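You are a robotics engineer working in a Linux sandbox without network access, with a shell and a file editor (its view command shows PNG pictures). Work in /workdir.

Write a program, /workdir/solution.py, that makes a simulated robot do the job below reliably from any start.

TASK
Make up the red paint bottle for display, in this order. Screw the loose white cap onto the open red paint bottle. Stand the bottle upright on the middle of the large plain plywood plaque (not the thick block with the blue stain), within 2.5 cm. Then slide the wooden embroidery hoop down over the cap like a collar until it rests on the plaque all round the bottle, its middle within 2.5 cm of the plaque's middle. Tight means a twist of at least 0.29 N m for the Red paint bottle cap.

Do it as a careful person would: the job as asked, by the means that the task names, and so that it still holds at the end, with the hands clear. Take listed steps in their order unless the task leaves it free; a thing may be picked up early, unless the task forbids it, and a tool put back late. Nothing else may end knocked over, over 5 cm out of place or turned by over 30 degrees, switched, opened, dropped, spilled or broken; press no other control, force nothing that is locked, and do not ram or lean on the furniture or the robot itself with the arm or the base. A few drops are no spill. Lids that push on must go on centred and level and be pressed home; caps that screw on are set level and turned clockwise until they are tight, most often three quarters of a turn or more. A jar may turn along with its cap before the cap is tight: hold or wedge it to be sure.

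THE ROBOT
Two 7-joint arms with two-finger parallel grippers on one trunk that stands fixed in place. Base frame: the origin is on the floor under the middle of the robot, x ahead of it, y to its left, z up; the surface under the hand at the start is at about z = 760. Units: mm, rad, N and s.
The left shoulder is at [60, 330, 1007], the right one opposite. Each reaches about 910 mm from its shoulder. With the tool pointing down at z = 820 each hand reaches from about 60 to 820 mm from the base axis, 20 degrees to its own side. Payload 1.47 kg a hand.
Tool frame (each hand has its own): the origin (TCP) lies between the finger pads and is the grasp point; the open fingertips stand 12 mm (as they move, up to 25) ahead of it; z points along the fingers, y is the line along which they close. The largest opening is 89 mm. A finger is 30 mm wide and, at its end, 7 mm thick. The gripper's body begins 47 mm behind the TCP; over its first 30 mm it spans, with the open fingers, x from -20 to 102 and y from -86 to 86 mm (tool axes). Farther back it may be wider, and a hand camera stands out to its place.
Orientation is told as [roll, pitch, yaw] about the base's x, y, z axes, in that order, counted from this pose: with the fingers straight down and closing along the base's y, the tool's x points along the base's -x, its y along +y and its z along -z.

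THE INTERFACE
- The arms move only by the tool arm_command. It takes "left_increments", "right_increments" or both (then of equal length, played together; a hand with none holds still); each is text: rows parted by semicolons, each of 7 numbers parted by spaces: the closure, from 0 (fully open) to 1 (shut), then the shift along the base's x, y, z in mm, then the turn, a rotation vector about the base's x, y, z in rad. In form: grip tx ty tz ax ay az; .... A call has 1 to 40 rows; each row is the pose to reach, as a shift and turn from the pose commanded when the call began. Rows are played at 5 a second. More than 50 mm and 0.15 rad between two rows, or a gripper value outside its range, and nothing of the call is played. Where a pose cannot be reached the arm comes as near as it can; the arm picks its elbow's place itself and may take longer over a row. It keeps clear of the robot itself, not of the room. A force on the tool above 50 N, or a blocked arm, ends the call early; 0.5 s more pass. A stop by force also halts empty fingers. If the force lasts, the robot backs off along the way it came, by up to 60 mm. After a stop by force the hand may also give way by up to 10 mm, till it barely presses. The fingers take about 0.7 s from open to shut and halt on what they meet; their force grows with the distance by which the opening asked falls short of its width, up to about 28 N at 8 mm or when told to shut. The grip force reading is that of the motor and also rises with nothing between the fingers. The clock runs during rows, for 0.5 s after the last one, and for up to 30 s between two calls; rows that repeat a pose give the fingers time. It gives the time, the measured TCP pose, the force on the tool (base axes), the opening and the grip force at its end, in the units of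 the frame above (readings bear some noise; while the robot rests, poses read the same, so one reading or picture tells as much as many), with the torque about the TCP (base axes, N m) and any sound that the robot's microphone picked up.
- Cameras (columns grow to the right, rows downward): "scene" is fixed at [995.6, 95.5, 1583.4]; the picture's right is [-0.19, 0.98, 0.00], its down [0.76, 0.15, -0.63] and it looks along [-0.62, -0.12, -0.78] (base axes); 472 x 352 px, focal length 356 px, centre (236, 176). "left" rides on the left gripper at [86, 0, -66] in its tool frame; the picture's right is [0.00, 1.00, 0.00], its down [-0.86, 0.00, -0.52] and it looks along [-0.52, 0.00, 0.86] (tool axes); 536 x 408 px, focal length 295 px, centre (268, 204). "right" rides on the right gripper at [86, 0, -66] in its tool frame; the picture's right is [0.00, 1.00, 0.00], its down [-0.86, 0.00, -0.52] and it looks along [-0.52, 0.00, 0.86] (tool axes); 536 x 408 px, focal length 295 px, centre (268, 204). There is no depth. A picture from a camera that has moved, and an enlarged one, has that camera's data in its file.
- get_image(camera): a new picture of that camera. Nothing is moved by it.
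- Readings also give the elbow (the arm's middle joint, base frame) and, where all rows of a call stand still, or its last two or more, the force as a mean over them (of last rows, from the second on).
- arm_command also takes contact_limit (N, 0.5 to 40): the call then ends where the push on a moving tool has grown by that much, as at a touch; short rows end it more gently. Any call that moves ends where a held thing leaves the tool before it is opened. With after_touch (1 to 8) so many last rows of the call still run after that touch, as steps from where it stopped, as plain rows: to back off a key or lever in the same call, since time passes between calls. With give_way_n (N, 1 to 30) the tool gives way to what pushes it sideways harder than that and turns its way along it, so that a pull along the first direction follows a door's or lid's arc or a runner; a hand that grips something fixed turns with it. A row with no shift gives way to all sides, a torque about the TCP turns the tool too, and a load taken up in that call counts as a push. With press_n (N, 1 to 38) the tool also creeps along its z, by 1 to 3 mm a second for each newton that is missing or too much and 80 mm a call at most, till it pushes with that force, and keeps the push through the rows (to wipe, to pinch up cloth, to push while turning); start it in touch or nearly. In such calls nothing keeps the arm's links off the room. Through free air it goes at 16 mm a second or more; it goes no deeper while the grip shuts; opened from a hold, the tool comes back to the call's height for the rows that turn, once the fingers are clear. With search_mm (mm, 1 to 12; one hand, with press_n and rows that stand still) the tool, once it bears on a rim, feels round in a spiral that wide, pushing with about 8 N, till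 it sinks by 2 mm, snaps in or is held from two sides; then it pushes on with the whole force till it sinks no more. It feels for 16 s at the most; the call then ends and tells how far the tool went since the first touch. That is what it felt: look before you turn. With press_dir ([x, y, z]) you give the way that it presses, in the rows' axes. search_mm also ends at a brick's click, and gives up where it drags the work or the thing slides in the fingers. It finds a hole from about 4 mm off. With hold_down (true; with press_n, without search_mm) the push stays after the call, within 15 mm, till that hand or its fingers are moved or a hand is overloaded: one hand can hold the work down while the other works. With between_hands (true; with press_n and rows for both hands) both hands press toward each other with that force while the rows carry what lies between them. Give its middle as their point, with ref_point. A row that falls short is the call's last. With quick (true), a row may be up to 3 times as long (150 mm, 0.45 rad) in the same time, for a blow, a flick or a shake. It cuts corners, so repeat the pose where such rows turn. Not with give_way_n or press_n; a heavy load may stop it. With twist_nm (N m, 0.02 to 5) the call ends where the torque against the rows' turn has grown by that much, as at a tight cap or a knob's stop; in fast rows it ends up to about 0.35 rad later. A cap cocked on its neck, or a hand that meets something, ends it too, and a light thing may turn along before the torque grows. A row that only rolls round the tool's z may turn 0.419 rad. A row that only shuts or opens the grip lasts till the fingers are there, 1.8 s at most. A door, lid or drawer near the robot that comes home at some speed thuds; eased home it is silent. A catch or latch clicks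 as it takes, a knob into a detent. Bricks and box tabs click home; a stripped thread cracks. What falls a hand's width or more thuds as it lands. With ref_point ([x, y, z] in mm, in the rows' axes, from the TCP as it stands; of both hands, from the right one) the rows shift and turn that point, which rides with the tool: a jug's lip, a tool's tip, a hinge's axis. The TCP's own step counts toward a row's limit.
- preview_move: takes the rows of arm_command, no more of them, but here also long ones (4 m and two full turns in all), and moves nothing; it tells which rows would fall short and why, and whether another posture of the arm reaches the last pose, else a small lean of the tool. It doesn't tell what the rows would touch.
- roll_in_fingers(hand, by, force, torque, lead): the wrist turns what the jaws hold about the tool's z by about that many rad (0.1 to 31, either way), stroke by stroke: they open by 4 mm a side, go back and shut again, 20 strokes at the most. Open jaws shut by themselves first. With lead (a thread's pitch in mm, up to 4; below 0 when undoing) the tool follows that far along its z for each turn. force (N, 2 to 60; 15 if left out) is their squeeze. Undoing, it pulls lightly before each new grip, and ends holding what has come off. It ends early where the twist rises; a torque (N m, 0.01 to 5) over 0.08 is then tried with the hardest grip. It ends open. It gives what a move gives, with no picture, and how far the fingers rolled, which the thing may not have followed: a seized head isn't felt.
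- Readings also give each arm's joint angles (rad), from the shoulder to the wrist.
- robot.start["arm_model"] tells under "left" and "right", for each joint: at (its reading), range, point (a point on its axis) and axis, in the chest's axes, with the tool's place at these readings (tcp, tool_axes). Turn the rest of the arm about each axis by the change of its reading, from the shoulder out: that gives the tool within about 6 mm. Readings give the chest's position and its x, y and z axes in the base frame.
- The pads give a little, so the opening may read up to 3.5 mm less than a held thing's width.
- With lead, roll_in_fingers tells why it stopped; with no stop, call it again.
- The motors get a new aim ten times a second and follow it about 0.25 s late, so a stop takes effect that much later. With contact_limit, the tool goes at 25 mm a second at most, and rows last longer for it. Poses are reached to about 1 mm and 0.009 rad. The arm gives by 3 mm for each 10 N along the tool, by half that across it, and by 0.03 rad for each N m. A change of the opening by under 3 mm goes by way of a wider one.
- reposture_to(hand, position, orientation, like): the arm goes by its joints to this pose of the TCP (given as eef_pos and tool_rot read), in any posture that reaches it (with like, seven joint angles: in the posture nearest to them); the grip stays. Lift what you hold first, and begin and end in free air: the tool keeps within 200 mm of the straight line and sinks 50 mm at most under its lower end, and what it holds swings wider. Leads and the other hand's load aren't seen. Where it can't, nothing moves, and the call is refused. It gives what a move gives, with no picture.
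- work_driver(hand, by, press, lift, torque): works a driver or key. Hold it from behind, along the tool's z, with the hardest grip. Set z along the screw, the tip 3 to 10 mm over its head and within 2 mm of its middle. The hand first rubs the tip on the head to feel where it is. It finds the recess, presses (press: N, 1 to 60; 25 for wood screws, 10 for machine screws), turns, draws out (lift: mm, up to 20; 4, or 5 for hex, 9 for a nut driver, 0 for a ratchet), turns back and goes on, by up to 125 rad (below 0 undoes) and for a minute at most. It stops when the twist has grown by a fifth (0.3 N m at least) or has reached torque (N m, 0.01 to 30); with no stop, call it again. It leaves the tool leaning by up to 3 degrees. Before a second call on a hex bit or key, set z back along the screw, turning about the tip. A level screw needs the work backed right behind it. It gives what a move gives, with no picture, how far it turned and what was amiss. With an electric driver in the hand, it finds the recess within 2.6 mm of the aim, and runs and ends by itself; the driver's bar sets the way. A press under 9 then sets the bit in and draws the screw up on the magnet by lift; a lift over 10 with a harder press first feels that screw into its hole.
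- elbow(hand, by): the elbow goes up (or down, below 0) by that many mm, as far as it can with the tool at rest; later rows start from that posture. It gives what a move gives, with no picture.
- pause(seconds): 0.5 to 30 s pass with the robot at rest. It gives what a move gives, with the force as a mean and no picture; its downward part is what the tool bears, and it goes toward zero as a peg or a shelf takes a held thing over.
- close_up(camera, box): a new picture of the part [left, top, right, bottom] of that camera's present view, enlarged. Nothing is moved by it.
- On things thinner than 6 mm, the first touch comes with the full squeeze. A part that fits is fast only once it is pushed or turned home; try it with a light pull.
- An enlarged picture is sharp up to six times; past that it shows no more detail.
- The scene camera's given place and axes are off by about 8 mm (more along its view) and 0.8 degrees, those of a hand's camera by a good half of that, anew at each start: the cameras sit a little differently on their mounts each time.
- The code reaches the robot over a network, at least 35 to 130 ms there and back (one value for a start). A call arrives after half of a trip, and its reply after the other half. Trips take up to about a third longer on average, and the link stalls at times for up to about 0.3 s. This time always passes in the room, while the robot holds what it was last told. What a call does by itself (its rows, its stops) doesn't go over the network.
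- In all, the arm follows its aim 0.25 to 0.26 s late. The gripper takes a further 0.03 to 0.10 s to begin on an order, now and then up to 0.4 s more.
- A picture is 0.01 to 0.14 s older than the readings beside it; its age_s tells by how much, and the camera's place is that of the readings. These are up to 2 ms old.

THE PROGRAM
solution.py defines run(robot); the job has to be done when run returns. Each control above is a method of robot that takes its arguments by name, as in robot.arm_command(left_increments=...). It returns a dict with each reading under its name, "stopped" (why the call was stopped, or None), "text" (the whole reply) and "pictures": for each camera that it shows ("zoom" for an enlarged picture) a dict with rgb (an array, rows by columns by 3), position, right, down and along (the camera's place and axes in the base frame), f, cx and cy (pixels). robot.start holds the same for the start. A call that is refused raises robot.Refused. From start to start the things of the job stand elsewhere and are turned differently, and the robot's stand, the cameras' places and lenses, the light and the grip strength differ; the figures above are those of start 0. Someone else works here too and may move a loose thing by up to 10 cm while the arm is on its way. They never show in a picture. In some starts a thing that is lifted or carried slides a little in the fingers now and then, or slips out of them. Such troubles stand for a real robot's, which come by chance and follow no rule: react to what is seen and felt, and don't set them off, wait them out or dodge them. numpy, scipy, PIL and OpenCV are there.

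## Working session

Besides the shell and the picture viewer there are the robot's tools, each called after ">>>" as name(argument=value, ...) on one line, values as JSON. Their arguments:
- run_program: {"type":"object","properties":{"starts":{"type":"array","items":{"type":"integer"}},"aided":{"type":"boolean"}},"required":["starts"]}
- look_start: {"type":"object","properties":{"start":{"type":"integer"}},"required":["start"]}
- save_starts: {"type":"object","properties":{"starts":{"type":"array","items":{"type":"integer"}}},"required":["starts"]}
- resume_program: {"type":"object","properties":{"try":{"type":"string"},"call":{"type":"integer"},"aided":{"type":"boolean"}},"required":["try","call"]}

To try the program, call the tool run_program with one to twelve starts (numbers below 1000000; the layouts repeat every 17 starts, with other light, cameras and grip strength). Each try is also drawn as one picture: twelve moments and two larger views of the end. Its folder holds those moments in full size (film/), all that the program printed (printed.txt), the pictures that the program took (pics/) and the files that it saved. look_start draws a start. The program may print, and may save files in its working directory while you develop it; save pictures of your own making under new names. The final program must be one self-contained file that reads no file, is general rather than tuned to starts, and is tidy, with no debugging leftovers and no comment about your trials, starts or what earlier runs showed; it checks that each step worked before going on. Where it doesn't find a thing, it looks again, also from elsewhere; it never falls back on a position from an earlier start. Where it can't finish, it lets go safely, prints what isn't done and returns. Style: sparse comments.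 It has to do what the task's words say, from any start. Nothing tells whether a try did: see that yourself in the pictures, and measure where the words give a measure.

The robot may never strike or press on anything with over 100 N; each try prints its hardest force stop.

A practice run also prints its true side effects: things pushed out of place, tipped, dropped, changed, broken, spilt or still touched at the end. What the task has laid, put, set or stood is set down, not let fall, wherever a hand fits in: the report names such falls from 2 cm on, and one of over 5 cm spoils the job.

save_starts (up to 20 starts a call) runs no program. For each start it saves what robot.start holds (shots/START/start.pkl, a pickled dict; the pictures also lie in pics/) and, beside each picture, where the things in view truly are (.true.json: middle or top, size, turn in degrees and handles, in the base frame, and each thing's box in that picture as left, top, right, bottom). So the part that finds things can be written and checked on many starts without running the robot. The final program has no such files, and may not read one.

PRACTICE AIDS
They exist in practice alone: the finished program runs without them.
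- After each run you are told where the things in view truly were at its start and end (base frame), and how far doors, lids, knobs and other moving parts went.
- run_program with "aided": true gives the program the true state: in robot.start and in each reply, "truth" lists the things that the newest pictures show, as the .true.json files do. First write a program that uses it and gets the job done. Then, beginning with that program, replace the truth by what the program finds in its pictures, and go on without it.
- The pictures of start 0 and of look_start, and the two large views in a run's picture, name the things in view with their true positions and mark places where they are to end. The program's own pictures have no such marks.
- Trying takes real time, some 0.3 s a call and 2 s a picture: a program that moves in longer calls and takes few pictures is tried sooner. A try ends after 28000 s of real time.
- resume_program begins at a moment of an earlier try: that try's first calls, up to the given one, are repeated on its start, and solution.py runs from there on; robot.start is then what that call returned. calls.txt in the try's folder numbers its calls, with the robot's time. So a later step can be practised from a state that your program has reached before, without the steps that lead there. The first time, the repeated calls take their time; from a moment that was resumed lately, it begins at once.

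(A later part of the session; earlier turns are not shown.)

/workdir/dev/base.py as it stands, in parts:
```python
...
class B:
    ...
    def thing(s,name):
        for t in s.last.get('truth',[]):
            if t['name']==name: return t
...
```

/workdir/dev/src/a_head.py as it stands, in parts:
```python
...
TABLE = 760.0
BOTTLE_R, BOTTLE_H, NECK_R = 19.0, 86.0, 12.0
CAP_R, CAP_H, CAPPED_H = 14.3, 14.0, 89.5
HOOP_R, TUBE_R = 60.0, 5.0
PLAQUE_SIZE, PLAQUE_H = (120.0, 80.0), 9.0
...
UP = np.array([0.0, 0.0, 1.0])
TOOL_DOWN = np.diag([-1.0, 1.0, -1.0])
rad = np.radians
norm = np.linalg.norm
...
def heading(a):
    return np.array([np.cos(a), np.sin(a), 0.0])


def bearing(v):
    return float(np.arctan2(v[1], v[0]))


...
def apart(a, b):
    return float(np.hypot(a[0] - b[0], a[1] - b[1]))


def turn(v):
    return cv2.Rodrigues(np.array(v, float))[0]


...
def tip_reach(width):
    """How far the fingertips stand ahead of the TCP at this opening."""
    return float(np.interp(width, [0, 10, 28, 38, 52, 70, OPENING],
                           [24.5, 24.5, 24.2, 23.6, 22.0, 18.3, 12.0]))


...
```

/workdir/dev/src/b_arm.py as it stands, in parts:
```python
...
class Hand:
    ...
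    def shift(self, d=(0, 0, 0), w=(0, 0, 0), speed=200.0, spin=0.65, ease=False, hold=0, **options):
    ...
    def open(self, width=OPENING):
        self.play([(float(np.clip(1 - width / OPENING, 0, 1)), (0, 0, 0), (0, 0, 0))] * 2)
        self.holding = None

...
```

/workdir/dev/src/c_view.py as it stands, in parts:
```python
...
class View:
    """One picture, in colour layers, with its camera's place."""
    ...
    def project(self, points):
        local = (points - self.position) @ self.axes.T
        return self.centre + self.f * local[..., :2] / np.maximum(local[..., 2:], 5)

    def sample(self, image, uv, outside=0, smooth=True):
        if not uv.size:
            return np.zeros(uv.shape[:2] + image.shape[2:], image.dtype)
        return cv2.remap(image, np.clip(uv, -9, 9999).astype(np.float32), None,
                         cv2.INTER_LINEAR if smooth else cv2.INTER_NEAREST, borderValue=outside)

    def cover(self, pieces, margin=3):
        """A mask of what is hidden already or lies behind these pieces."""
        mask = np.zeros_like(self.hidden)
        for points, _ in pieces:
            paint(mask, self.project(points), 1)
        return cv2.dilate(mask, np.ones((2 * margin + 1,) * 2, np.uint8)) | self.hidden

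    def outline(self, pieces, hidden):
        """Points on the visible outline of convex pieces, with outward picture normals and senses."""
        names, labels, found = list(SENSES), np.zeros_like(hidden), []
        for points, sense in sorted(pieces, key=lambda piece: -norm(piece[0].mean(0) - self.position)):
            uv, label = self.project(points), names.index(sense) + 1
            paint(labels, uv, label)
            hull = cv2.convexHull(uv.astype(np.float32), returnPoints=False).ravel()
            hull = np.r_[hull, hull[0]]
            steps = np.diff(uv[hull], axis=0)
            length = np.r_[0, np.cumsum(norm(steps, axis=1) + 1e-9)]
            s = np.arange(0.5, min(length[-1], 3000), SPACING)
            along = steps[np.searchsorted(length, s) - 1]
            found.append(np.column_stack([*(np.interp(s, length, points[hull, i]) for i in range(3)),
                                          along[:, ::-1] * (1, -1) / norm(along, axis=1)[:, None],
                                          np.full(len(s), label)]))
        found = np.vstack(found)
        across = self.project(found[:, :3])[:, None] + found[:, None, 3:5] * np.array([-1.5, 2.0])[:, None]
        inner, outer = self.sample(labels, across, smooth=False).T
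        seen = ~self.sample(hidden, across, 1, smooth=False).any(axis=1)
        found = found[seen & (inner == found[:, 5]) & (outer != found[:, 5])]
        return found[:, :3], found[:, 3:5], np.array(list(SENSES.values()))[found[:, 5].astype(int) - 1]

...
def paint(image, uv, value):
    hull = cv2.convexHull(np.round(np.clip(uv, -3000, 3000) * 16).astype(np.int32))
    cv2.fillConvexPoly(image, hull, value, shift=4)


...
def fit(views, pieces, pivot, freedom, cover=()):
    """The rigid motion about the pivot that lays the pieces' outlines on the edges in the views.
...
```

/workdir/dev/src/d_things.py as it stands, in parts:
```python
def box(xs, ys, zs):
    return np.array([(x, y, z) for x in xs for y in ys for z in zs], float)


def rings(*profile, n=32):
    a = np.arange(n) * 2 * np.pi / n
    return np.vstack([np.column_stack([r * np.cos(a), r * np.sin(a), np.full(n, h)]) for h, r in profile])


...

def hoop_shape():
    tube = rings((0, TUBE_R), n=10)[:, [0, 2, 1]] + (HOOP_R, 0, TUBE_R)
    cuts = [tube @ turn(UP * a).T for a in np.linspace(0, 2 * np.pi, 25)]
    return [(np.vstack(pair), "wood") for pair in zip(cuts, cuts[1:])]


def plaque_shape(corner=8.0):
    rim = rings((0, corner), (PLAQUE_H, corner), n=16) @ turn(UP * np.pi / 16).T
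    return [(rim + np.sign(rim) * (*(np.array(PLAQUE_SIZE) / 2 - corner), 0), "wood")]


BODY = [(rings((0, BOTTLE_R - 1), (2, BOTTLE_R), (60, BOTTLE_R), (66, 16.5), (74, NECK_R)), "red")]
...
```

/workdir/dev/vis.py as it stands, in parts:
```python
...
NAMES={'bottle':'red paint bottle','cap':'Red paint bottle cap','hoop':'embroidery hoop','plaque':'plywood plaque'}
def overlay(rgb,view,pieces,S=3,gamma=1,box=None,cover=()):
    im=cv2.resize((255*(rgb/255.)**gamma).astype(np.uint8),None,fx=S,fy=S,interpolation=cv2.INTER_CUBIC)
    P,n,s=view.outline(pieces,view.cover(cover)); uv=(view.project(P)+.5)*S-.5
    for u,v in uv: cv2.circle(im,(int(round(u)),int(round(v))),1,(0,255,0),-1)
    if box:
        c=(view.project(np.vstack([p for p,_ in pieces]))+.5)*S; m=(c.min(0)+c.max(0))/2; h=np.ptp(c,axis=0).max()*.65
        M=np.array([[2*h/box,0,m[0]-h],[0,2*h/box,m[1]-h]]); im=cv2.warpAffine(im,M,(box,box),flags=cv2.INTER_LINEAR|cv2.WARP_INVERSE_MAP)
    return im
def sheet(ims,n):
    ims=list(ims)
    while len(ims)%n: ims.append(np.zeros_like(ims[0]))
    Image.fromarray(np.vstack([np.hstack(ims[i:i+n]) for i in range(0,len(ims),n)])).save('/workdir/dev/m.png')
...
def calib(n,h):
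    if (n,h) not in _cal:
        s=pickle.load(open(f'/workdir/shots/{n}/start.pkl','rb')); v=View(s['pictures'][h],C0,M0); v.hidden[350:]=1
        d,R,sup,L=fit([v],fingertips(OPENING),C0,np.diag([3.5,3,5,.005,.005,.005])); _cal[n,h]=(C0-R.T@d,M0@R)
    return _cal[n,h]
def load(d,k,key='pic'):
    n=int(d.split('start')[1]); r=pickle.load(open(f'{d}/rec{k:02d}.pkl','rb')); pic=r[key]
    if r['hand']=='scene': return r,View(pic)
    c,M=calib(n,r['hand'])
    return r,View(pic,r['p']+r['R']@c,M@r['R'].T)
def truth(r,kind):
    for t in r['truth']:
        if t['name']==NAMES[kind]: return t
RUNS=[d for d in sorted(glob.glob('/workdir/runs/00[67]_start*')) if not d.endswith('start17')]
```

```bash
cd /workdir && sed -i 's/BOTTLE_R, BOTTLE_H, NECK_R = 19.0, 86.0, 12.0/BOTTLE_R, BOTTLE_H, NECK_R = 19.0, 86.0, 10.7/' dev/src/a_head.py && python3 - <<'E'
s=open('dev/src/d_things.py').read()
s=s[:s.index('BODY = ')]+'''BODY = [(rings((0, BOTTLE_R - 1), (1.5, BOTTLE_R), (60.5, BOTTLE_R), (72.5, NECK_R)), "red")]
SHAPES = {
    "bottle": BODY + [(rings((72.5, NECK_R), (BOTTLE_H - 0.3, NECK_R)), "red")],
    "capped": BODY + [(rings((CAPPED_H - CAP_H, CAP_R), (CAPPED_H, CAP_R)), "white")],
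    "cap": [(rings((0, CAP_R), (CAP_H, CAP_R)), "white")],
    "hoop": hoop_shape(),
    "plaque": plaque_shape(),
}
MIDDLES = {"bottle": 42.0, "cap": CAP_H / 2, "hoop": TUBE_R, "plaque": PLAQUE_H / 2}
RADII = {"bottle": BOTTLE_R, "cap": CAP_R}


class Thing:
    """A thing's pose. The hoop's x axis points to its clasp, the plaque's along its length."""

    def __init__(self, kind, p, R=np.eye(3), capped=False):
        self.kind, self.p, self.R, self.capped = kind, np.array(p, float), R, capped
        self.axis, self.yaw = R[:, 2], bearing(R[:, 0])
        self.middle = self.p + MIDDLES[kind] * self.axis
        self.upright, self.lying = self.axis[2] > 0.7, abs(self.axis[2]) <= 0.7

    @property
    def pieces(self):
        return [(points @ self.R.T + self.p, sense)
                for points, sense in SHAPES["capped" if self.capped else self.kind]]

    @property
    def balls(self):
        if self.kind == "bottle":
            shape = [(0, 0, z, BOTTLE_R + 1) for z in (15, 35, 55)] + [(0, 0, 78, 17)]
        elif self.kind == "cap":
            shape = [(*(7 * heading(a) + 6 * UP), 9) for a in range(6)]
        elif self.kind == "hoop":
            shape = [(*(HOOP_R * heading(a) + TUBE_R * UP), TUBE_R + 1) for a in np.arange(0, 6.28, 0.13)]
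        else:
            shape = [(x, y, 0, 10) for x in range(-52, 53, 13) for y in range(-32, 33, 16)]
        shape = np.array(shape, float)
        return np.column_stack([shape[:, :3] @ self.R.T + self.p, shape[:, 3]])

    def moved(self, shift, R=np.eye(3), pivot=None):
        pivot = self.middle if pivot is None else pivot
        return Thing(self.kind, R @ (self.p - pivot) + pivot + shift, R @ self.R, self.capped)


def resting(kind, spot, capped=False):
    """The poses in which a thing may rest with its middle over this spot of a level surface."""
    def pose(yaw, tilt, height):
        R = turn(UP * yaw) @ turn((0, tilt, 0))
        return Thing(kind, spot + height * UP - MIDDLES[kind] * R[:, 2], R, capped)

    yaws = rad(np.arange(0, 180, 12)) if kind == "plaque" else [0.0]
    poses = [pose(yaw, 0, MIDDLES[kind]) for yaw in yaws]
    if kind in RADII:
        poses += [pose(yaw, np.pi / 2, RADII[kind]) for yaw in rad(np.arange(0, 360, 15))]
    return poses + [pose(0, np.pi, MIDDLES[kind])] * (kind == "cap")


def blur(image, sigma):
    return cv2.GaussianBlur(image, (0, 0), sigma)


def sketch(thing, eye, onto, shape, step):
    """The pattern that a thing should give in a picture laid flat."""
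    image = np.zeros(shape, np.float32)
    pieces = sorted(thing.pieces, key=lambda piece: -norm(piece[0].mean(axis=0) - eye))
    if thing.kind != "cap":
        for points, sense in pieces:
            paint(image, onto(points), float(sense != "white"))
        around = cv2.dilate(image, np.ones((2 * int(8 / step) + 1,) * 2)) - image
        return image / max(image.sum(), 1) - around / max(around.sum(), 1)
    points = pieces[0][0]
    paint(image, onto(points * (1, 1, 0) + points[:, 2].min() * UP), -0.5)
    image = blur(image, 7 / step)
    paint(image, onto(points), -0.4)
    if thing.lying:
        for level, value in ((-2, -0.15), (5, 0.08)):
            paint(image, onto(points[points[:, 2] > thing.middle[2] + level]), value)
    closed, inside = points[len(points) // 2:], points[:len(points) // 2]
    if (eye - closed[0]) @ thing.axis > 0:
        paint(image, onto(closed), -0.2 if thing.lying else 0.1)
    elif (eye - inside[0]) @ thing.axis < 0:
        paint(image, onto(inside), -0.2 if thing.lying else 0.1)
        paint(image, onto(thing.p + 0.86 * (inside - thing.p)), -0.65)
    return image


def match(view, poses, radius, hidden, step):
    """Slide each pose over the table within the radius; gives each one's best score and shift."""
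    origin, eye, kind = poses[0].middle, view.position, poses[0].kind

    def onto(points):
        return (eye + (points - eye) * (origin[2] - eye[2]) / np.minimum(points[:, 2:] - eye[2], -15)
                - origin)[:, :2] / step

    extent = max(np.abs(onto(np.vstack([p for p, _ in pose.pieces]))).max() for pose in poses[::3])
    half, slack = int(min(extent + 13 / step, 80)), int(radius / step) + 1
    axis = np.arange(-half - slack, half + slack + 1) * step
    uv = view.project(origin + np.dstack([*np.meshgrid(axis, axis), np.zeros((len(axis),) * 2)]))
    seen = 1 - view.sample(hidden, uv, 1, smooth=False).astype(np.float32)
    light, red, wood = view.sample(view.layers, uv).transpose(2, 0, 1)
    red, wood = np.clip((red - 0.35) / 0.35, 0, 1), np.clip((wood - 0.3) / 0.35, 0, 1)
    if kind == "cap":
        plain = seen * (1 - red) * (1 - wood)
        image = plain * (light - blur(light * plain, 14 / step) / (blur(plain, 14 / step) + 1e-3))
        pixel = norm(origin - eye) / view.f / step
        window = np.hypot(*np.mgrid[-half:half + 1, -half:half + 1]) < half
        energy = cv2.matchTemplate(image ** 2, window.astype(np.float32), cv2.TM_CCORR)
    else:
        image = seen * (red if kind == "bottle" else wood * (1 - red) * np.clip((light + 0.9) / 0.5, 0.4, 1))
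    if np.abs(image).max() < 0.1:
        return [(0.0, np.zeros(3))] * len(poses)
    results = []
    for pose in poses:
        pattern = sketch(pose, eye, lambda points: onto(points) + half, (2 * half + 1,) * 2, step)
        if kind == "cap":
            pattern = window * (blur(pattern, max(0.6, 0.7 * pixel)) - blur(pattern, 14 / step))
        scores = cv2.matchTemplate(image, pattern, cv2.TM_CCORR)
        if kind == "cap":
            own = (pattern ** 2).sum()
            scores /= np.sqrt(own * (np.maximum(energy, 0) + 0.08 * own)) * np.maximum(1, energy / own / 3)
        _, score, _, (i, j) = cv2.minMaxLoc(scores)
        results.append((score, np.array([i - slack, j - slack, 0.0]) * step))
    return results
'''
open('dev/src/d_things.py','w').write(s)
E
cat > dev/t.py <<'E'
PARTS=['a_head','b_arm','c_view','d_things']; exec(open('/workdir/dev/vis.py').read())
def hid(v,p,R,w):
    v.hidden=v.cover([(box((-18,18),(s*(w/2-1),s*(w/2+10)),(-45,tip_reach(w)+1))@R.T+p,'dark') for s in(-1,1)]+[(box((-20,20),(s*(w/2+4),s*(w/2+50)),(-50,tip_reach(w)-38))@R.T+p,'dark') for s in(-1,1)])
for kind in sys.argv[1:]:
  for i in range(17):
    s=pickle.load(open(f'shots/{i}/start.pkl','rb')); T={t['name']:t for t in json.load(open(f'shots/{i}/pics/000_scene.true.json'))['things']}
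    c=np.array(T[NAMES[kind]]['centre']); line=''; t0=time.time()
    for cam in('scene','left','right'):
        if cam=='scene': v=View(s['pictures'][cam])
        else:
            p=np.array(s[cam+'_eef_pos']); R=Rotation.from_euler('xyz',s[cam+'_tool_rot']).as_matrix()@TOOL_DOWN; cc,M=calib(i,cam)
            v=View(s['pictures'][cam],p+R@cc,M@R.T); hid(v,p,R,89)
        out=[]
        for x in range(250,1000,120):
            for y in range(-600,601,120):
                poses=resting(kind,np.array([x,y,TABLE])); poses=poses[:1]+poses[1::2 if kind!='plaque' else 1] if kind!='hoop' else poses
                r=match(v,poses,65,v.hidden,2 if kind=='cap' else 3); k=int(np.argmax([a for a,b in r]))
                out.append((r[k][0],poses[k].middle+r[k][1],k))
        true=max([o for o in out if apart(o[1],c)<35] or [(0,c,0)],key=lambda o:o[0]); false=max([o for o in out if apart(o[1],c)>60],key=lambda o:o[0])
        line+=f'| {true[0]:.2f} k{true[2]:<2} e{apart(true[1],c):3.0f} F{false[0]:.2f} {false[1][0]:4.0f},{false[1][1]:4.0f} '
    print(kind,f'{i:2}',line,f'{time.time()-t0:.1f}s')
E
(python3 dev/t.py cap hoop > /tmp/a.txt &  python3 dev/t.py bottle plaque > /tmp/b.txt; wait); cat /tmp/a.txt /tmp/b.txt
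```

```text
cap  0 | 0.86 k0  e 20 F0.66  746,-514 | 0.85 k0  e  2 F0.67  386,-148 | 0.86 k0  e  2 F0.61  382,-168  4.0s
cap  1 | 0.82 k0  e  6 F0.64  216,-366 | 0.78 k0  e  4 F0.76  484,-148 | 0.85 k0  e  4 F0.63  484,-164  4.2s
cap  2 | 0.89 k0  e 20 F0.67  808,-596 | 0.86 k0  e  4 F0.73  438, -76 | 0.85 k0  e  4 F0.66  436, -88  3.8s
cap  3 | 0.87 k0  e  3 F0.67  712, 362 | 0.45 k7  e 23 F0.64  676,-116 | 0.80 k0  e  3 F0.76  316, -54  4.1s
cap  4 | 0.87 k0  e 20 F0.65  660,-400 | 0.11 k7  e 32 F0.53  470, -98 | 0.81 k0  e  2 F0.65  470,-112  3.4s
cap  5 | 0.83 k0  e 10 F0.65  988,-204 | 0.85 k0  e  0 F0.59  448,-150 | 0.84 k0  e  4 F0.68  438,-180  3.6s
cap  6 | 0.87 k0  e 22 F0.69  462,-186 | 0.83 k0  e  2 F0.63  260, 102 | 0.87 k0  e  0 F0.67  874,-120  3.6s
cap  7 | 0.87 k0  e 12 F0.67  580,-192 | 0.00 k0  e 30 F0.59  676,-116 | 0.78 k0  e  3 F0.66  680,-118  3.0s
cap  8 | 0.88 k0  e  6 F0.71  202,-404 | 0.83 k0  e  2 F0.63  796, 168 | 0.80 k0  e  6 F0.72  460,-184  2.5s
cap  9 | 0.89 k0  e  9 F0.63  818, 620 | 0.87 k0  e  2 F0.55  570, 100 | 0.84 k0  e  6 F0.64  816, 254  2.8s
cap 10 | 0.85 k0  e 20 F0.60  226,-414 | 0.86 k0  e  4 F0.48  380,  54 | 0.80 k0  e  4 F0.70  772, 266  2.9s
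cap 11 | 0.65 k6  e 20 F0.61  746, -56 | 0.87 k0  e  2 F0.70  840, 606 | 0.83 k0  e  3 F0.78  892,-622  2.9s
cap 12 | 0.89 k0  e 12 F0.67  936,-170 | 0.88 k0  e 10 F0.69  586,  40 | 0.82 k0  e  3 F0.75  586,  30  2.2s
cap 13 | 0.90 k0  e 14 F0.73  968, 178 | 0.00 k0  e  0 F0.65  548,  50 | 0.84 k0  e  4 F0.73  550,  40  2.0s
cap 14 | 0.77 k0  e 10 F0.67  294, -48 | 0.75 k2  e  6 F0.69  676,-214 | 0.00 k0  e  0 F0.62  686,-216  2.0s
cap 15 | 0.85 k0  e 10 F0.64  196,-416 | 0.85 k0  e  2 F0.57  418,  54 | 0.83 k0  e  4 F0.60  938,-660  2.0s
cap 16 | 0.88 k0  e 30 F0.67  836,-142 | 0.85 k0  e  4 F0.62  746, 222 | 0.80 k0  e  4 F0.59  266, -72  2.0s
hoop  0 | 0.76 k0  e 12 F0.12  745, -75 | 0.70 k0  e  3 F0.14  709, -63 | 0.19 k0  e  3 F0.16  709, -87  0.6s
hoop  1 | 0.67 k0  e  9 F0.11  709, -84 | 0.69 k0  e  6 F0.17  718,-132 | 0.00 k0  e 13 F0.12  937,-243  0.5s
hoop  2 | 0.60 k0  e 18 F0.14  874, 480 | 0.66 k0  e  0 F0.11  811, 564 | 0.61 k0  e  7 F0.17  799, -93  0.5s
hoop  3 | 0.64 k0  e  9 F0.12  616, 570 | 0.32 k0  e  3 F0.13  595, 444 | 0.00 k0  e  0 F0.12  466,-471  0.5s
hoop  4 | 0.49 k0  e 27 F0.14  649, 111 | 0.71 k0  e  5 F0.15  610, 114 | 0.18 k0  e  2 F0.17  841, 402  0.5s
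hoop  5 | 0.73 k0  e 11 F0.11  733, -69 | 0.75 k0  e  2 F0.12  766, -72 | 0.00 k0  e  0 F0.12  730, -60  0.5s
hoop  6 | 0.60 k0  e 22 F0.13  820, -27 | 0.68 k0  e  3 F0.16  820,   6 | 0.41 k0  e  4 F0.10  934,-186  0.5s
hoop  7 | 0.56 k0  e 15 F0.19  691, 483 | 0.69 k0  e  2 F0.13  592, 444 | 0.16 k0  e  2 F0.12  565,-528  0.5s
hoop  8 | 0.66 k0  e 15 F0.09 1024, -75 | 0.51 k0  e  7 F0.10  655, 447 | 0.00 k0  e  9 F0.14  691,-129  0.6s
hoop  9 | 0.59 k0  e 20 F0.14  853, 480 | 0.76 k0  e  3 F0.09  904, 396 | 0.39 k0  e  9 F0.14  778, -60  0.6s
hoop 10 | 0.63 k0  e 18 F0.12  805,  87 | 0.71 k0  e  5 F0.15  763, 123 | 0.42 k0  e  2 F0.13  835, 402  0.5s
hoop 11 | 0.67 k0  e 20 F0.14  730,  45 | 0.69 k0  e  3 F0.13  691, 543 | 0.42 k0  e  1 F0.13  715,  -6  0.5s
hoop 12 | 0.78 k0  e 13 F0.14  733,  93 | 0.72 k0  e  8 F0.14  697,  81 | 0.63 k0  e  7 F0.14  706,-513  0.5s
hoop 13 | 0.63 k0  e 15 F0.14  826, 414 | 0.74 k0  e  2 F0.12  955, 426 | 0.70 k0  e  2 F0.14  736, -18  0.5s
hoop 14 | 0.68 k0  e 23 F0.18  709, -27 | 0.74 k0  e  2 F0.17  691, -18 | 0.00 k0  e  0 F0.16  724, -54  0.5s
hoop 15 | 0.70 k0  e 12 F0.13  745,  75 | 0.72 k0  e  2 F0.10  757,  60 | 0.42 k0  e  4 F0.15  754,  54  0.5s
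hoop 16 | 0.00 k0  e  0 F0.19  835, 420 | 0.73 k0  e  4 F0.15  856,  57 | 0.47 k0  e  7 F0.17  841, 450  0.5s
bottle  0 | 0.81 k0  e 22 F0.56  712,-432 | 0.81 k0  e  1 F0.62  727,-360 | 0.58 k0  e  4 F0.50  727,-393  2.9s
bottle  1 | 0.58 k0  e  5 F0.61  796,-429 | 0.51 k0  e 25 F0.63  784,-402 | 0.68 k3  e 24 F0.68  784,-438  2.9s
bottle  2 | 0.65 k0  e 29 F0.54  754,-417 | 0.52 k11 e 31 F0.18 1036, -63 | 0.68 k0  e  6 F0.60  769,-372  3.1s
bottle  3 | 0.50 k0  e  9 F0.55  580,-345 | 0.07 k0  e  9 F0.10  532, 426 | 0.37 k0  e  7 F0.54  595,-354  2.6s
bottle  4 | 0.60 k9  e 31 F0.50  451,-174 | 0.40 k11 e 18 F0.12  436, -63 | 0.73 k0  e  2 F0.43 1036,-144  2.3s
bottle  5 | 0.80 k0  e 14 F0.58  793,-417 | 0.00 k11 e 15 F0.13 1036, -66 | 0.57 k0  e  4 F0.71  763,-369  2.3s
bottle  6 | 0.75 k0  e 20 F0.57  808,-444 | 0.82 k11 e 29 F0.70  784,-369 | 0.49 k0  e  3 F0.49  784,-393  2.6s
bottle  7 | 0.76 k0  e 16 F0.07  757, 417 | 0.00 k0  e  0 F0.11  532, 426 | 0.00 k0  e  0 F0.53  556,-378  2.1s
bottle  8 | 0.82 k0  e  3 F0.56  799,-390 | 0.71 k5  e 13 F0.64  784,-414 | 0.53 k0  e  4 F0.58  766,-420  2.5s
bottle  9 | 0.58 k6  e  8 F0.59  835,-309 | 0.69 k6  e 24 F0.46  628,  66 | 0.19 k8  e 19 F0.17  796,-276  2.2s
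bottle 10 | 0.80 k0  e 23 F0.61  793,-336 | 0.57 k11 e 16 F0.05  916, 450 | 0.55 k0  e  1 F0.64  778,-306  2.2s
bottle 11 | 0.84 k0  e 16 F0.61  649,-300 | 0.79 k11 e 17 F0.40  973, -27 | 0.52 k0  e  8 F0.51  631,-330  2.6s
bottle 12 | 0.72 k0  e 15 F0.58  823,-459 | 0.54 k12 e 33 F0.38  664,  21 | 0.50 k2  e 34 F0.34  664,  54  2.5s
bottle 13 | 0.68 k0  e 16 F0.08  718, 390 | 0.62 k0  e  5 F0.15  844, 378 | 0.55 k0  e  5 F0.41 1036,-147  2.5s
bottle 14 | 0.80 k0  e 16 F0.16  697, 345 | 0.65 k0  e  9 F0.16  694, 327 | 0.00 k0  e  0 F0.52  595,-456  2.1s
bottle 15 | 0.53 k2  e 33 F0.60  784,-315 | 0.49 k0  e 12 F0.12  940, 477 | 0.76 k0  e  3 F0.51  787,-303  2.3s
bottle 16 | 0.66 k0  e 34 F0.18 1036,-150 | 0.71 k0  e  1 F0.12  838, 426 | 0.65 k0  e  1 F0.46 1036,-111  1.8s
plaque  0 | 0.88 k8  e 17 F0.20  664,-516 | 0.85 k8  e  5 F0.38  796, 537 | 0.72 k8  e  4 F0.36 1036,-432  2.3s
plaque  1 | 0.81 k0  e  8 F0.16  625, 243 | 0.53 k1  e  9 F0.35  838, 270 | 0.00 k0  e  0 F0.25  676,-435  1.8s
plaque  2 | 0.86 k4  e 18 F0.30  835, 516 | 0.00 k0  e  0 F0.23 1012,-105 | 0.84 k4  e  7 F0.28 1006,-117  1.8s
plaque  3 | 0.88 k1  e  6 F0.52  634, 321 | 0.42 k14 e 20 F0.40  652, 318 | 0.00 k0  e  0 F0.37  874,-426  1.9s
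plaque  4 | 0.83 k6  e 22 F0.24  670, 174 | 0.86 k5  e  2 F0.31  802, 267 | 0.68 k6  e  4 F0.25  961,-165  1.8s
plaque  5 | 0.85 k7  e  7 F0.14  556, 270 | 0.10 k13 e 25 F0.37  856, 321 | 0.58 k2  e 25 F0.22  985,-120  1.7s
plaque  6 | 0.86 k12 e 26 F0.26  850, -54 | 0.86 k12 e  3 F0.38  847, 312 | 0.00 k0  e  0 F0.28  832, 306  1.7s
plaque  7 | 0.85 k0  e 11 F0.50  640, 336 | 0.49 k0  e 32 F0.43  655, 318 | 0.58 k1  e 20 F0.28  814,-114  2.2s
plaque  8 | 0.70 k5  e  9 F0.20  739, -66 | 0.15 k13 e 23 F0.35  850, 267 | 0.83 k5  e  9 F0.27 1033,-477  1.9s
plaque  9 | 0.87 k6  e  9 F0.28  901, 330 | 0.00 k0  e  0 F0.32  898, 366 | 0.84 k6  e  8 F0.25  757,-492  1.9s
plaque 10 | 0.87 k5  e 17 F0.17  496, 225 | 0.88 k5  e  4 F0.33  853, 372 | 0.41 k2  e 26 F0.37  841, 357  1.7s
plaque 11 | 0.89 k0  e 16 F0.32  784,  21 | 0.40 k13 e 23 F0.38  703, 573 | 0.88 k0  e  6 F0.31  862, -63  1.9s
plaque 12 | 0.90 k11 e 12 F0.34  889, 261 | 0.86 k11 e  8 F0.31  892, 267 | 0.65 k11 e  4 F0.27  739,-519  2.0s
plaque 13 | 0.84 k9  e 15 F0.32  748,  54 | 0.20 k12 e 22 F0.32  796, 264 | 0.87 k9  e  5 F0.28  649,-528  2.2s
plaque 14 | 0.89 k3  e 12 F0.34  652, 237 | 0.80 k3  e  4 F0.34  640, 213 | 0.80 k4  e  5 F0.28  820,-204  2.1s
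plaque 15 | 0.90 k2  e  6 F0.15  664,-369 | 0.52 k2  e  4 F0.30  850, 366 | 0.86 k2  e  6 F0.27 1018, -66  2.1s
plaque 16 | 0.82 k0  e 29 F0.43  793, 282 | 0.74 k14 e 10 F0.32  796, 312 | 0.88 k0  e  5 F0.28  859, 441  2.2s
```

```bash
cd /workdir && python3 - <<'E'
s=open('dev/src/d_things.py').read()
a=s.index('    if thing.kind != "cap":'); b=s.index('    points = pieces[0][0]')
s=s[:a]+'''    if thing.kind != "cap":
        for points, sense in pieces:
            paint(image, onto(points), 1.0)
        around = grow(image, 10 / step) - grow(image, 2.5 / step)
        for points, sense in pieces if thing.kind == "bottle" else ():
            # The label may cover the lower half, and a cap shows no red.
            paint(image, onto(points), 0.3)
            paint(image, onto(points[(points - thing.middle) @ thing.axis > 0]), 1.0 if sense == "red" else -0.5)
        return image / max(image[image > 0].sum(), 1) - 1.5 * around / max(around.sum(), 1)
'''+s[b:]
s=s.replace('''def sketch(''','''def grow(image, radius):
    return cv2.dilate(image, cv2.getStructuringElement(cv2.MORPH_ELLIPSE, (2 * round(radius) + 1,) * 2))


def sketch(''')
s=s.replace('(1.5, BOTTLE_R), (60.5','(1.5, BOTTLE_R), (45, BOTTLE_R), (60.5')
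s=s.replace('''energy = cv2.matchTemplate(image ** 2, window''','''energy = cv2.matchTemplate(image ** 2 + 0.03 * (seen - plain), window''')
open('dev/src/d_things.py','w').write(s)
E
cat > dev/src/e_eyes.py <<'E'


def judge(views, masks, kind, spot, radius, variants):
    """The resting pose near this spot that best explains all views, with its score."""
    poses = [pose for capped in variants for pose in resting(kind, spot, capped)]
    scores, weight, found = np.zeros(len(poses)), 0.1, []
    for view, mask in zip(views, masks):
        step = max(norm(spot - view.position) / 400, 1.0) * (1 if kind == "cap" else 1.5)
        _, shift = max(match(view, poses, radius, mask, 1.5 * step), key=lambda result: result[0])
        near = [pose.moved(shift) for pose in poses]
        results = match(view, near, 14, mask, step)
        seen = view.share(near[0], mask) * view.share(poses[0], mask) ** 0.25
        scores += seen * np.array([score for score, _ in results])
        weight += seen ** 2
        found.append([(score * seen / step, pose.moved(shift)) for pose, (score, shift) in zip(near, results)])
    best = int(np.argmax(scores))
    return scores[best] / weight, max((each[best] for each in found), key=lambda pair: pair[0])[1]


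def search(views, masks, kind, variants):
    """The likeliest places of a thing on the whole table, best first."""
    hits = []
    for spot in box(np.arange(250, 1000, 120), np.arange(-600, 601, 120), (TABLE,)):
        poses = resting(kind, spot, variants[0])
        poses = poses[:1] + poses[1::2]
        for view, mask in zip(views, masks):
            results = match(view, poses, 65, mask, 2.5 if kind == "cap" else 4)
            score, shift = max(results, key=lambda result: result[0])
            hits.append((score, spot + shift))
    spots = []
    for score, spot in sorted(hits, key=lambda hit: -hit[0]):
        if score > 0.1 and len(spots) < 7 and all(apart(spot, other) > 35 for other in spots):
            spots.append(spot)
    return sorted((judge(views, masks, kind, spot, 35, variants) for spot in spots), key=lambda pair: -pair[0])
E
python3 - <<'E'
s=open('/workdir/dev/src/c_view.py').read()
s=s.replace('''    def outline(self''','''    def share(self, thing, hidden):
        """How much of a thing is in sight."""
        return 1 - float(self.sample(hidden, self.project(thing.balls[None, :, :3]), 1, smooth=False).mean())

    def outline(self''')
open('/workdir/dev/src/c_view.py','w').write(s)
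E
cat > dev/t.py <<'E'
PARTS=['a_head','b_arm','c_view','d_things','e_eyes']; exec(open('/workdir/dev/vis.py').read())
def hid(v,p,R,w):
    v.hidden=v.cover([(box((-18,18),(s*(w/2-1),s*(w/2+10)),(-45,tip_reach(w)+1))@R.T+p,'dark') for s in(-1,1)]+[(box((-20,20),(s*(w/2+4),s*(w/2+50)),(-50,tip_reach(w)-38))@R.T+p,'dark') for s in(-1,1)])
for i in eval(sys.argv[1]):
    s=pickle.load(open(f'shots/{i}/start.pkl','rb')); T={t['name']:t for t in json.load(open(f'shots/{i}/pics/000_scene.true.json'))['things']}
    V=[]
    for cam in('scene','left','right'):
        if cam=='scene': v=View(s['pictures'][cam])
        else:
            p=np.array(s[cam+'_eef_pos']); R=Rotation.from_euler('xyz',s[cam+'_tool_rot']).as_matrix()@TOOL_DOWN; cc,M=calib(i,cam)
            v=View(s['pictures'][cam],p+R@cc,M@R.T); hid(v,p,R,89)
        V.append(v)
    line=''; t0=time.time(); cover=[]
    for kind in('bottle','plaque','hoop','cap'):
        c=np.array(T[NAMES[kind]]['centre'])
        r=search(V,[v.cover(cover) for v in V],kind,(False,True) if kind=='bottle' else (False,))
        f=([o for o in r if apart(o[1].middle,c)>60] or [(0,r[0][1])])[0]; t=r[0][1]; cover+=t.pieces
        line+=f'| {kind[0]} {r[0][0]:.2f} e{apart(t.middle,c):3.0f} {"u" if t.upright else "L"}{"c" if t.capped else " "} F{f[0]:.2f} {f[1].p[0]:4.0f},{f[1].p[1]:4.0f} '
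    print(f'{i:2}',line,f'{time.time()-t0:.1f}s')
E
export OMP_NUM_THREADS=1; (python3 dev/t.py 'range(9)' > /tmp/a.txt &  python3 dev/t.py 'range(9,17)' > /tmp/b.txt; wait); cat /tmp/a.txt /tmp/b.txt
```

```text
 0 | b 1.09 e645 Lc F1.09 1073,-106 | p 0.81 e  3 u  F0.37  801, 532 | h 0.73 e  2 u  F0.11  734, 452 | c 0.82 e  2 u  F0.55  185,-440  9.5s
 1 | b 0.67 e403 Lc F0.67  777,-391 | p 0.73 e  8 u  F0.32  853, 280 | h 0.67 e  5 u  F0.18  962, 632 | c 1.01 e390 L  F1.01  604, 181  10.0s
 2 | b 0.83 e621 Lc F0.83 1102,-112 | p 0.83 e  6 u  F0.28  838, 519 | h 0.67 e  1 u  F0.17  811, 565 | c 0.94 e303 L  F0.94  867,-115  9.2s
 3 | b 0.67 e401 Lc F0.67  613,-355 | p 0.75 e  4 u  F0.43  650, 319 | h 0.60 e  8 u  F0.11  595, 443 | c 0.81 e  2 u  F0.59  684,-418  7.6s
 4 | b 0.73 e  4 u  F0.60 1082,-145 | p 0.87 e  3 u  F0.29  802, 261 | h 0.72 e  5 u  F0.18  842, 402 | c 0.93 e122 L  F0.93  479, -80  7.3s
 5 | b 0.77 e  3 u  F0.58  766,-398 | p 0.72 e 13 u  F0.36  858, 324 | h 0.73 e  4 u  F0.09  933,-235 | c 0.90 e259 L  F0.90  809, -36  8.2s
 6 | b 0.75 e  3 u  F0.65 1132,-103 | p 0.85 e  4 u  F0.27  855, 309 | h 0.66 e  5 u  F0.12  834, -12 | c 0.83 e  1 u  F0.56  208,-445  8.3s
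 7 | b 0.72 e  7 u  F0.65  860,-115 | p 0.76 e 10 u  F0.42  653, 320 | h 0.63 e  3 u  F0.10  593, 444 | c 0.87 e350 L  F0.87  663,-331  6.3s
 8 | b 0.72 e  3 u  F0.70  768,-361 | p 0.73 e 10 u  F0.30 1054,-499 | h 0.67 e 13 u  F0.11  652, 448 | c 0.82 e  6 u  F0.64  211,-401  7.5s
 9 | b 0.67 e484 Lc F0.67  814,-357 | p 0.82 e  9 u  F0.28  902, 356 | h 0.69 e  3 u  F0.14  856, 596 | c 0.85 e  5 u  F0.61  790,-285  8.3s
10 | b 0.81 e817 Lc F0.81  958,-684 | p 0.74 e  4 u  F0.32  862, 368 | h 0.68 e  4 u  F0.09  930,-136 | c 0.83 e  3 u  F0.80  842, 113  7.5s
11 | b 0.74 e  6 u  F0.67  906, -49 | p 0.81 e  6 u  F0.32  703, 573 | h 0.71 e  1 u  F0.10  730,  20 | c 0.99 e119 L  F0.99  492,  -0  8.9s
12 | b 0.70 e  3 u  F0.61  869,-457 | p 0.88 e  7 u  F0.29  890, 260 | h 0.76 e  7 u  F0.16  941, 405 | c 0.84 e  3 u  F0.52  398, 554  8.8s
13 | b 0.79 e536 Lc F0.79 1093,-149 | p 0.84 e  5 u  F0.28  790, 472 | h 0.73 e  4 u  F0.16  845, 399 | c 0.82 e  3 u  F0.58  936, 181  7.5s
14 | b 0.78 e  2 u  F0.53  620,-508 | p 0.87 e  5 u  F0.30  639, 208 | h 0.69 e  2 u  F0.09  711, 368 | c 0.81 e  9 u  F0.62  605,-349  7.0s
15 | b 0.76 e680 Lc F0.76 1127, -48 | p 0.82 e  5 u  F0.27  855, 364 | h 0.74 e  1 u  F0.00  441, 254 | c 0.83 e  4 u  F0.60  204,-409  8.2s
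16 | b 0.74 e  3 u  F0.54 1085, -99 | p 0.80 e  5 u  F0.34  800, 306 | h 0.65 e  3 u  F0.13  842, 449 | c 0.90 e  2 u  F0.59  207, 325  8.5s
```

```bash
cd /workdir && python3 - <<'E'
s=open('dev/src/d_things.py').read()
a=s.index('        for points, sense in pieces if thing.kind'); b=s.index('    points = pieces[0][0]')
s=s[:a]+'''        if thing.kind == "bottle":
            bands = [(rings((low, BOTTLE_R), (high, BOTTLE_R)) @ thing.R.T + thing.p, value)
                     for low, high, value in ((0, 9, 1.0), (9, 43, 0.4))]
            bands += [(points[(points - thing.middle) @ thing.axis > 0], 1.0 if sense == "red" else -0.7)
                      for points, sense in thing.pieces]
            for points, value in bands[::1 if (eye - thing.middle) @ thing.axis > 0 else -1]:
                paint(image, onto(points), value)
        weight = 2.5 if thing.kind == "bottle" else 1.2
        return image / max(image[image > 0].sum(), 1) - weight * around / max(around.sum(), 1)
'''+s[b:]
open('dev/src/d_things.py','w').write(s)
s=open('dev/src/e_eyes.py').read()
a=s.index('        seen = view.share'); b=s.index('def search')
s=s[:a]+'''        seen = min(view.share(near[0], mask), view.share(poses[0], mask) + 0.3) ** 2
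        scores += seen * np.array([score for score, _ in results])
        weight += seen
        found.append([(score * seen / step, pose.moved(shift)) for pose, (score, shift) in zip(near, results)])
    scores = scores / weight - [0.06 * pose.lying for pose in poses]
    best = int(np.argmax(scores))
    return scores[best], max((each[best] for each in found), key=lambda pair: pair[0])[1]


'''+s[b:]
open('dev/src/e_eyes.py','w').write(s)
E
export OMP_NUM_THREADS=1; (python3 dev/t.py 'range(9)' > /tmp/a.txt &  python3 dev/t.py 'range(9,17)' > /tmp/b.txt; wait); cat /tmp/a.txt /tmp/b.txt
```

```text
 0 | b 0.76 e  3 u  F0.35 1069,-106 | p 0.81 e  3 u  F0.33 1034,-433 | h 0.71 e  2 u  F0.11 1038,-462 | c 0.82 e  2 u  F0.50  723,-248  10.8s
 1 | b 0.60 e  5 u  F0.35  778,-391 | p 0.66 e  7 u  F0.30  853, 280 | h 0.68 e  5 u  F0.10  938,-243 | c 0.84 e  4 u  F0.54  222,-362  8.5s
 2 | b 0.72 e  2 u  F0.28  799,-349 | p 0.80 e  6 u  F0.24  838, 519 | h 0.65 e  1 u  F0.12  811, 565 | c 0.84 e  3 u  F0.50  817,-592  7.8s
 3 | b 0.48 e  2 u  F0.46  936, -94 | p 0.66 e  5 u  F0.44  649, 319 | h 0.53 e  8 u  F0.12  614, 572 | c 0.81 e  2 u  F0.55  684,-417  8.0s
 4 | b 0.65 e  5 u  F0.45 1075,-144 | p 0.81 e  3 u  F0.26  802, 261 | h 0.63 e  5 u  F0.14  842, 402 | c 0.76 e  1 u  F0.49  981,-415  8.3s
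 5 | b 0.73 e  3 u  F0.27  767,-394 | p 0.68 e 13 u  F0.34  858, 324 | h 0.74 e  4 u  F0.09  933,-235 | c 0.83 e  5 u  F0.48  196,-415  7.9s
 6 | b 0.70 e  2 u  F0.47 1129,-103 | p 0.85 e  4 u  F0.24  855, 309 | h 0.61 e  5 u  F0.08 1022,-140 | c 0.83 e  1 u  F0.50  775,-249  10.3s
 7 | b 0.67 e  9 u  F0.50  932, -96 | p 0.65 e 10 u  F0.43  653, 320 | h 0.61 e  3 u  F0.15  689, 484 | c 0.84 e  2 u  F0.50  597,-250  7.1s
 8 | b 0.68 e  4 u  F0.37  768,-372 | p 0.72 e 10 u  F0.29 1054,-499 | h 0.59 e 13 u  F0.09 1041,-504 | c 0.82 e  6 u  F0.58  211,-401  9.9s
 9 | b 0.65 e  3 u  F0.46  833,-290 | p 0.82 e  9 u  F0.27  902, 356 | h 0.64 e  3 u  F0.13  850, 480 | c 0.85 e  5 u  F0.50  848,-208  9.7s
10 | b 0.69 e  3 u  F0.44  772,-347 | p 0.72 e  4 u  F0.32  848, 371 | h 0.63 e  4 u  F0.09  930,-136 | c 0.83 e  3 u  F0.47  234,-412  7.7s
11 | b 0.72 e  3 u  F0.46  975, -44 | p 0.75 e  6 u  F0.34  703, 573 | h 0.66 e  1 u  F0.10  631, 502 | c 0.81 e  3 u  F0.58  834, 606  9.0s
12 | b 0.61 e  3 u  F0.32  863,-456 | p 0.81 e  7 u  F0.31  890, 259 | h 0.74 e  7 u  F0.13  941, 405 | c 0.84 e  3 u  F0.47  399, 555  7.9s
13 | b 0.64 e  3 u  F0.43 1092,-148 | p 0.84 e  5 u  F0.26  974,-164 | h 0.73 e  4 u  F0.13  621,-523 | c 0.82 e  3 u  F0.52  231, 399  8.6s
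14 | b 0.74 e  4 u  F0.35  942,-194 | p 0.82 e  2 u  F0.31  639, 208 | h 0.70 e  2 u  F0.11  596, 344 | c 0.70 e  9 u  F0.51  605,-349  7.9s
15 | b 0.65 e  4 u  F0.42 1128, -56 | p 0.77 e  5 u  F0.24  855, 364 | h 0.69 e  1 u  F0.00  441, 254 | c 0.83 e  4 u  F0.54  204,-409  9.8s
16 | b 0.69 e  3 u  F0.41 1083, -99 | p 0.77 e  5 u  F0.34  800, 306 | h 0.61 e  3 u  F0.15  834, 424 | c 0.81 e  2 u  F0.53  207, 325  10.2s
```

```bash
cd /workdir
python3 - <<'E'
s=open('/workdir/dev/src/d_things.py').read()
s=s.replace('''def hoop_shape''','''def fingers(width):
    """Both whole fingers in the tool's axes, generously."""
    tip, w = tip_reach(width), width / 2
    return [(points * (1, s, 1), "dark") for s in (-1, 1)
            for points in (box((-15, 15.5), (w, w + 9), (-45, tip)), box((-15, 15.5), (w + 7, w + 14), (-45, tip - 30)),
                           box((-17, 19), (w + 7, w + 45), (-50, tip - 43)))]


def hoop_shape''')
open('/workdir/dev/src/d_things.py','w').write(s)
s=open('/workdir/dev/vis.py').read()
s=s.replace('''    return r,View(pic,r['p']+r['R']@c,M@r['R'].T)''','''    v=View(pic,r['p']+r['R']@c,M@r['R'].T); v.hidden=v.cover([(P@r['R'].T+r['p'],s) for P,s in fingers(r['width'])])
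    return r,v''')
s+='''
def true_thing(r,kind,capped=False):
    t=truth(r,kind)
    if t is None: return None
    z={'bottle':43,'cap':7,'hoop':5,'plaque':4}[kind]
    return Thing(kind,np.array(t['centre'])-z*UP,turn(UP*rad(t['yaw']+(90 if kind=='hoop' else 0))),capped)
'''
open('/workdir/dev/vis.py','w').write(s)
E
cat > dev/t.py <<'E'
PARTS=['a_head','b_arm','c_view','d_things','e_eyes']; exec(open('/workdir/dev/vis.py').read())
rng=np.random.default_rng(0)
def free(kind):
    F=np.zeros((6,3)); F[0,0]=F[1,1]=5; F[5,2]=rad(4)
    return F if kind=='plaque' else F[:,:2]
ims=[]
for k,kind in eval(sys.argv[1]):
    E=[];Fa=[]
    for d in RUNS:
        try: r,v=load(d,k)
        except Exception: continue
        t=true_thing(r,kind,k>=10 and kind=='bottle')
        if t is None or r['kind']!=kind and k<19 and k not in(7,): continue
        cover=[]
        if kind!='bottle' and k>=14 and true_thing(r,'bottle'): cover+=true_thing(r,'bottle',True).pieces
        if kind=='plaque' and k>=23 and true_thing(r,'hoop'): cover+=true_thing(r,'hoop').pieces
        for dist in(7,25,45):
            t0=t.moved(dist*heading(rng.uniform(0,7)),turn(UP*rad(4)))
            sh,R,sup,L=fit([v],t0.pieces,t0.middle,free(kind),cover); t1=t0.moved(sh,R)
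            if dist==7:
                E.append([*(t1.p-t.p)[:2],sup,L,v.share(t,v.cover(cover))])
                if d==RUNS[5]:
                    rgb=r['pic']['rgb'].copy(); rgb[v.hidden>0,2]=120; ims.append(overlay(rgb,v,t1.pieces,S=1,cover=cover)[::1,::1])
            elif apart(t1.p,t.p)>5: Fa.append(sup)
    E=np.array(E); print(k,kind,len(E),'mean',E.mean(0),'maxerr %.1f'%np.hypot(E[:,0],E[:,1]).max(),'min',E[:,2:].min(0),'false max',np.sort(Fa)[-3:])
if ims: sheet(ims,3)
E
export OMP_NUM_THREADS=1; python3 dev/t.py "[(1,'bottle'),(2,'bottle'),(7,'bottle'),(11,'bottle'),(12,'bottle'),(17,'bottle'),(24,'bottle'),(26,'bottle'),(31,'bottle')]" > /tmp/a.txt;  python3 dev/t.py "[(14,'plaque'),(15,'plaque'),(18,'plaque'),(23,'plaque'),(26,'plaque'),(29,'plaque'),(32,'plaque'),(19,'hoop'),(20,'hoop'),(30,'hoop')]" > /tmp/b.txt; cat /tmp/a.txt /tmp/b.txt
```

```text
1 bottle 13 mean [  0.15  -1.36   0.87 186.3    1.  ] maxerr 3.4 min [  0.75 184.69   1.  ] false max [0.37 0.39 0.57]
2 bottle 13 mean [  0.58  -1.63   0.8  211.58   1.  ] maxerr 3.5 min [  0.67 209.07   1.  ] false max [0.22 0.35 0.39]
7 bottle 12 mean [  0.06   0.07   0.69 173.93   1.  ] maxerr 1.6 min [  0.57 171.04   1.  ] false max [0.34 0.35 0.35]
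11 bottle 12 mean [  0.14   0.33   0.98 174.81   1.  ] maxerr 1.6 min [  0.89 170.39   1.  ] false max [0.16 0.21 0.23]
12 bottle 12 mean [  0.04   0.11   0.71 178.91   1.  ] maxerr 1.0 min [  0.53 174.99   1.  ] false max [0.15 0.18 0.25]
17 bottle 12 mean [ -0.24   0.19   0.9  177.46   1.  ] maxerr 1.0 min [  0.82 168.81   1.  ] false max [0.26 0.3  0.31]
24 bottle 9 mean [  1.61  -1.48   0.66 120.72   0.44] maxerr 11.4 min [0. 0. 0.] false max [0.62 0.75 0.83]
26 bottle 9 mean [  0.53  -0.16   0.8  175.75   1.  ] maxerr 2.1 min [  0.65 137.46   1.  ] false max [0.5  0.52 0.58]
31 bottle 9 mean [ -0.12  -0.71   0.9  215.42   1.  ] maxerr 3.7 min [  0.86 207.81   1.  ] false max [0.36 0.39 0.51]
14 plaque 12 mean [  0.18  -0.09   0.96 366.4    0.99] maxerr 1.8 min [  0.81 210.61   0.89] false max [0.56 0.56 0.59]
15 plaque 12 mean [  0.4   -0.07   0.99 181.57   0.21] maxerr 1.1 min [  0.85 131.49   0.09] false max [0.6  0.61 0.63]
18 plaque 12 mean [  0.13   0.37   1.   380.52   0.67] maxerr 2.0 min [  0.99 355.48   0.62] false max [0.49 0.5  0.5 ]
23 plaque 9 mean [  0.74  -0.5    0.8  233.69   0.53] maxerr 7.0 min [0. 0. 0.] false max [0.54 0.59 0.62]
26 plaque 9 mean [  0.94   0.19   1.   130.81   0.22] maxerr 2.3 min [ 1.   96.74  0.09] false max [0.54 0.59 0.66]
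29 plaque 9 mean [ 0.98 -0.19  0.95 73.2   0.28] maxerr 2.9 min [ 0.8  36.32  0.2 ] false max [0.62 0.65 0.65]
32 plaque 9 mean [ 0.27 -1.03  0.83 93.12  0.39] maxerr 7.0 min [ 0.68 35.65  0.33] false max [0.64 0.66 0.84]
19 hoop 12 mean [  0.15  -0.2    0.94 660.98   0.82] maxerr 5.9 min [  0.88 634.42   0.8 ] false max [0.2  0.88 0.94]
20 hoop 12 mean [  0.03  -0.74   0.83 534.92   0.65] maxerr 4.9 min [  0.69 243.79   0.29] false max [0.29 0.31 0.35]
30 hoop 9 mean [  0.52  -1.2    0.81 638.34   0.81] maxerr 5.6 min [  0.63 597.01   0.78] false max [0.2  0.2  0.21]
```

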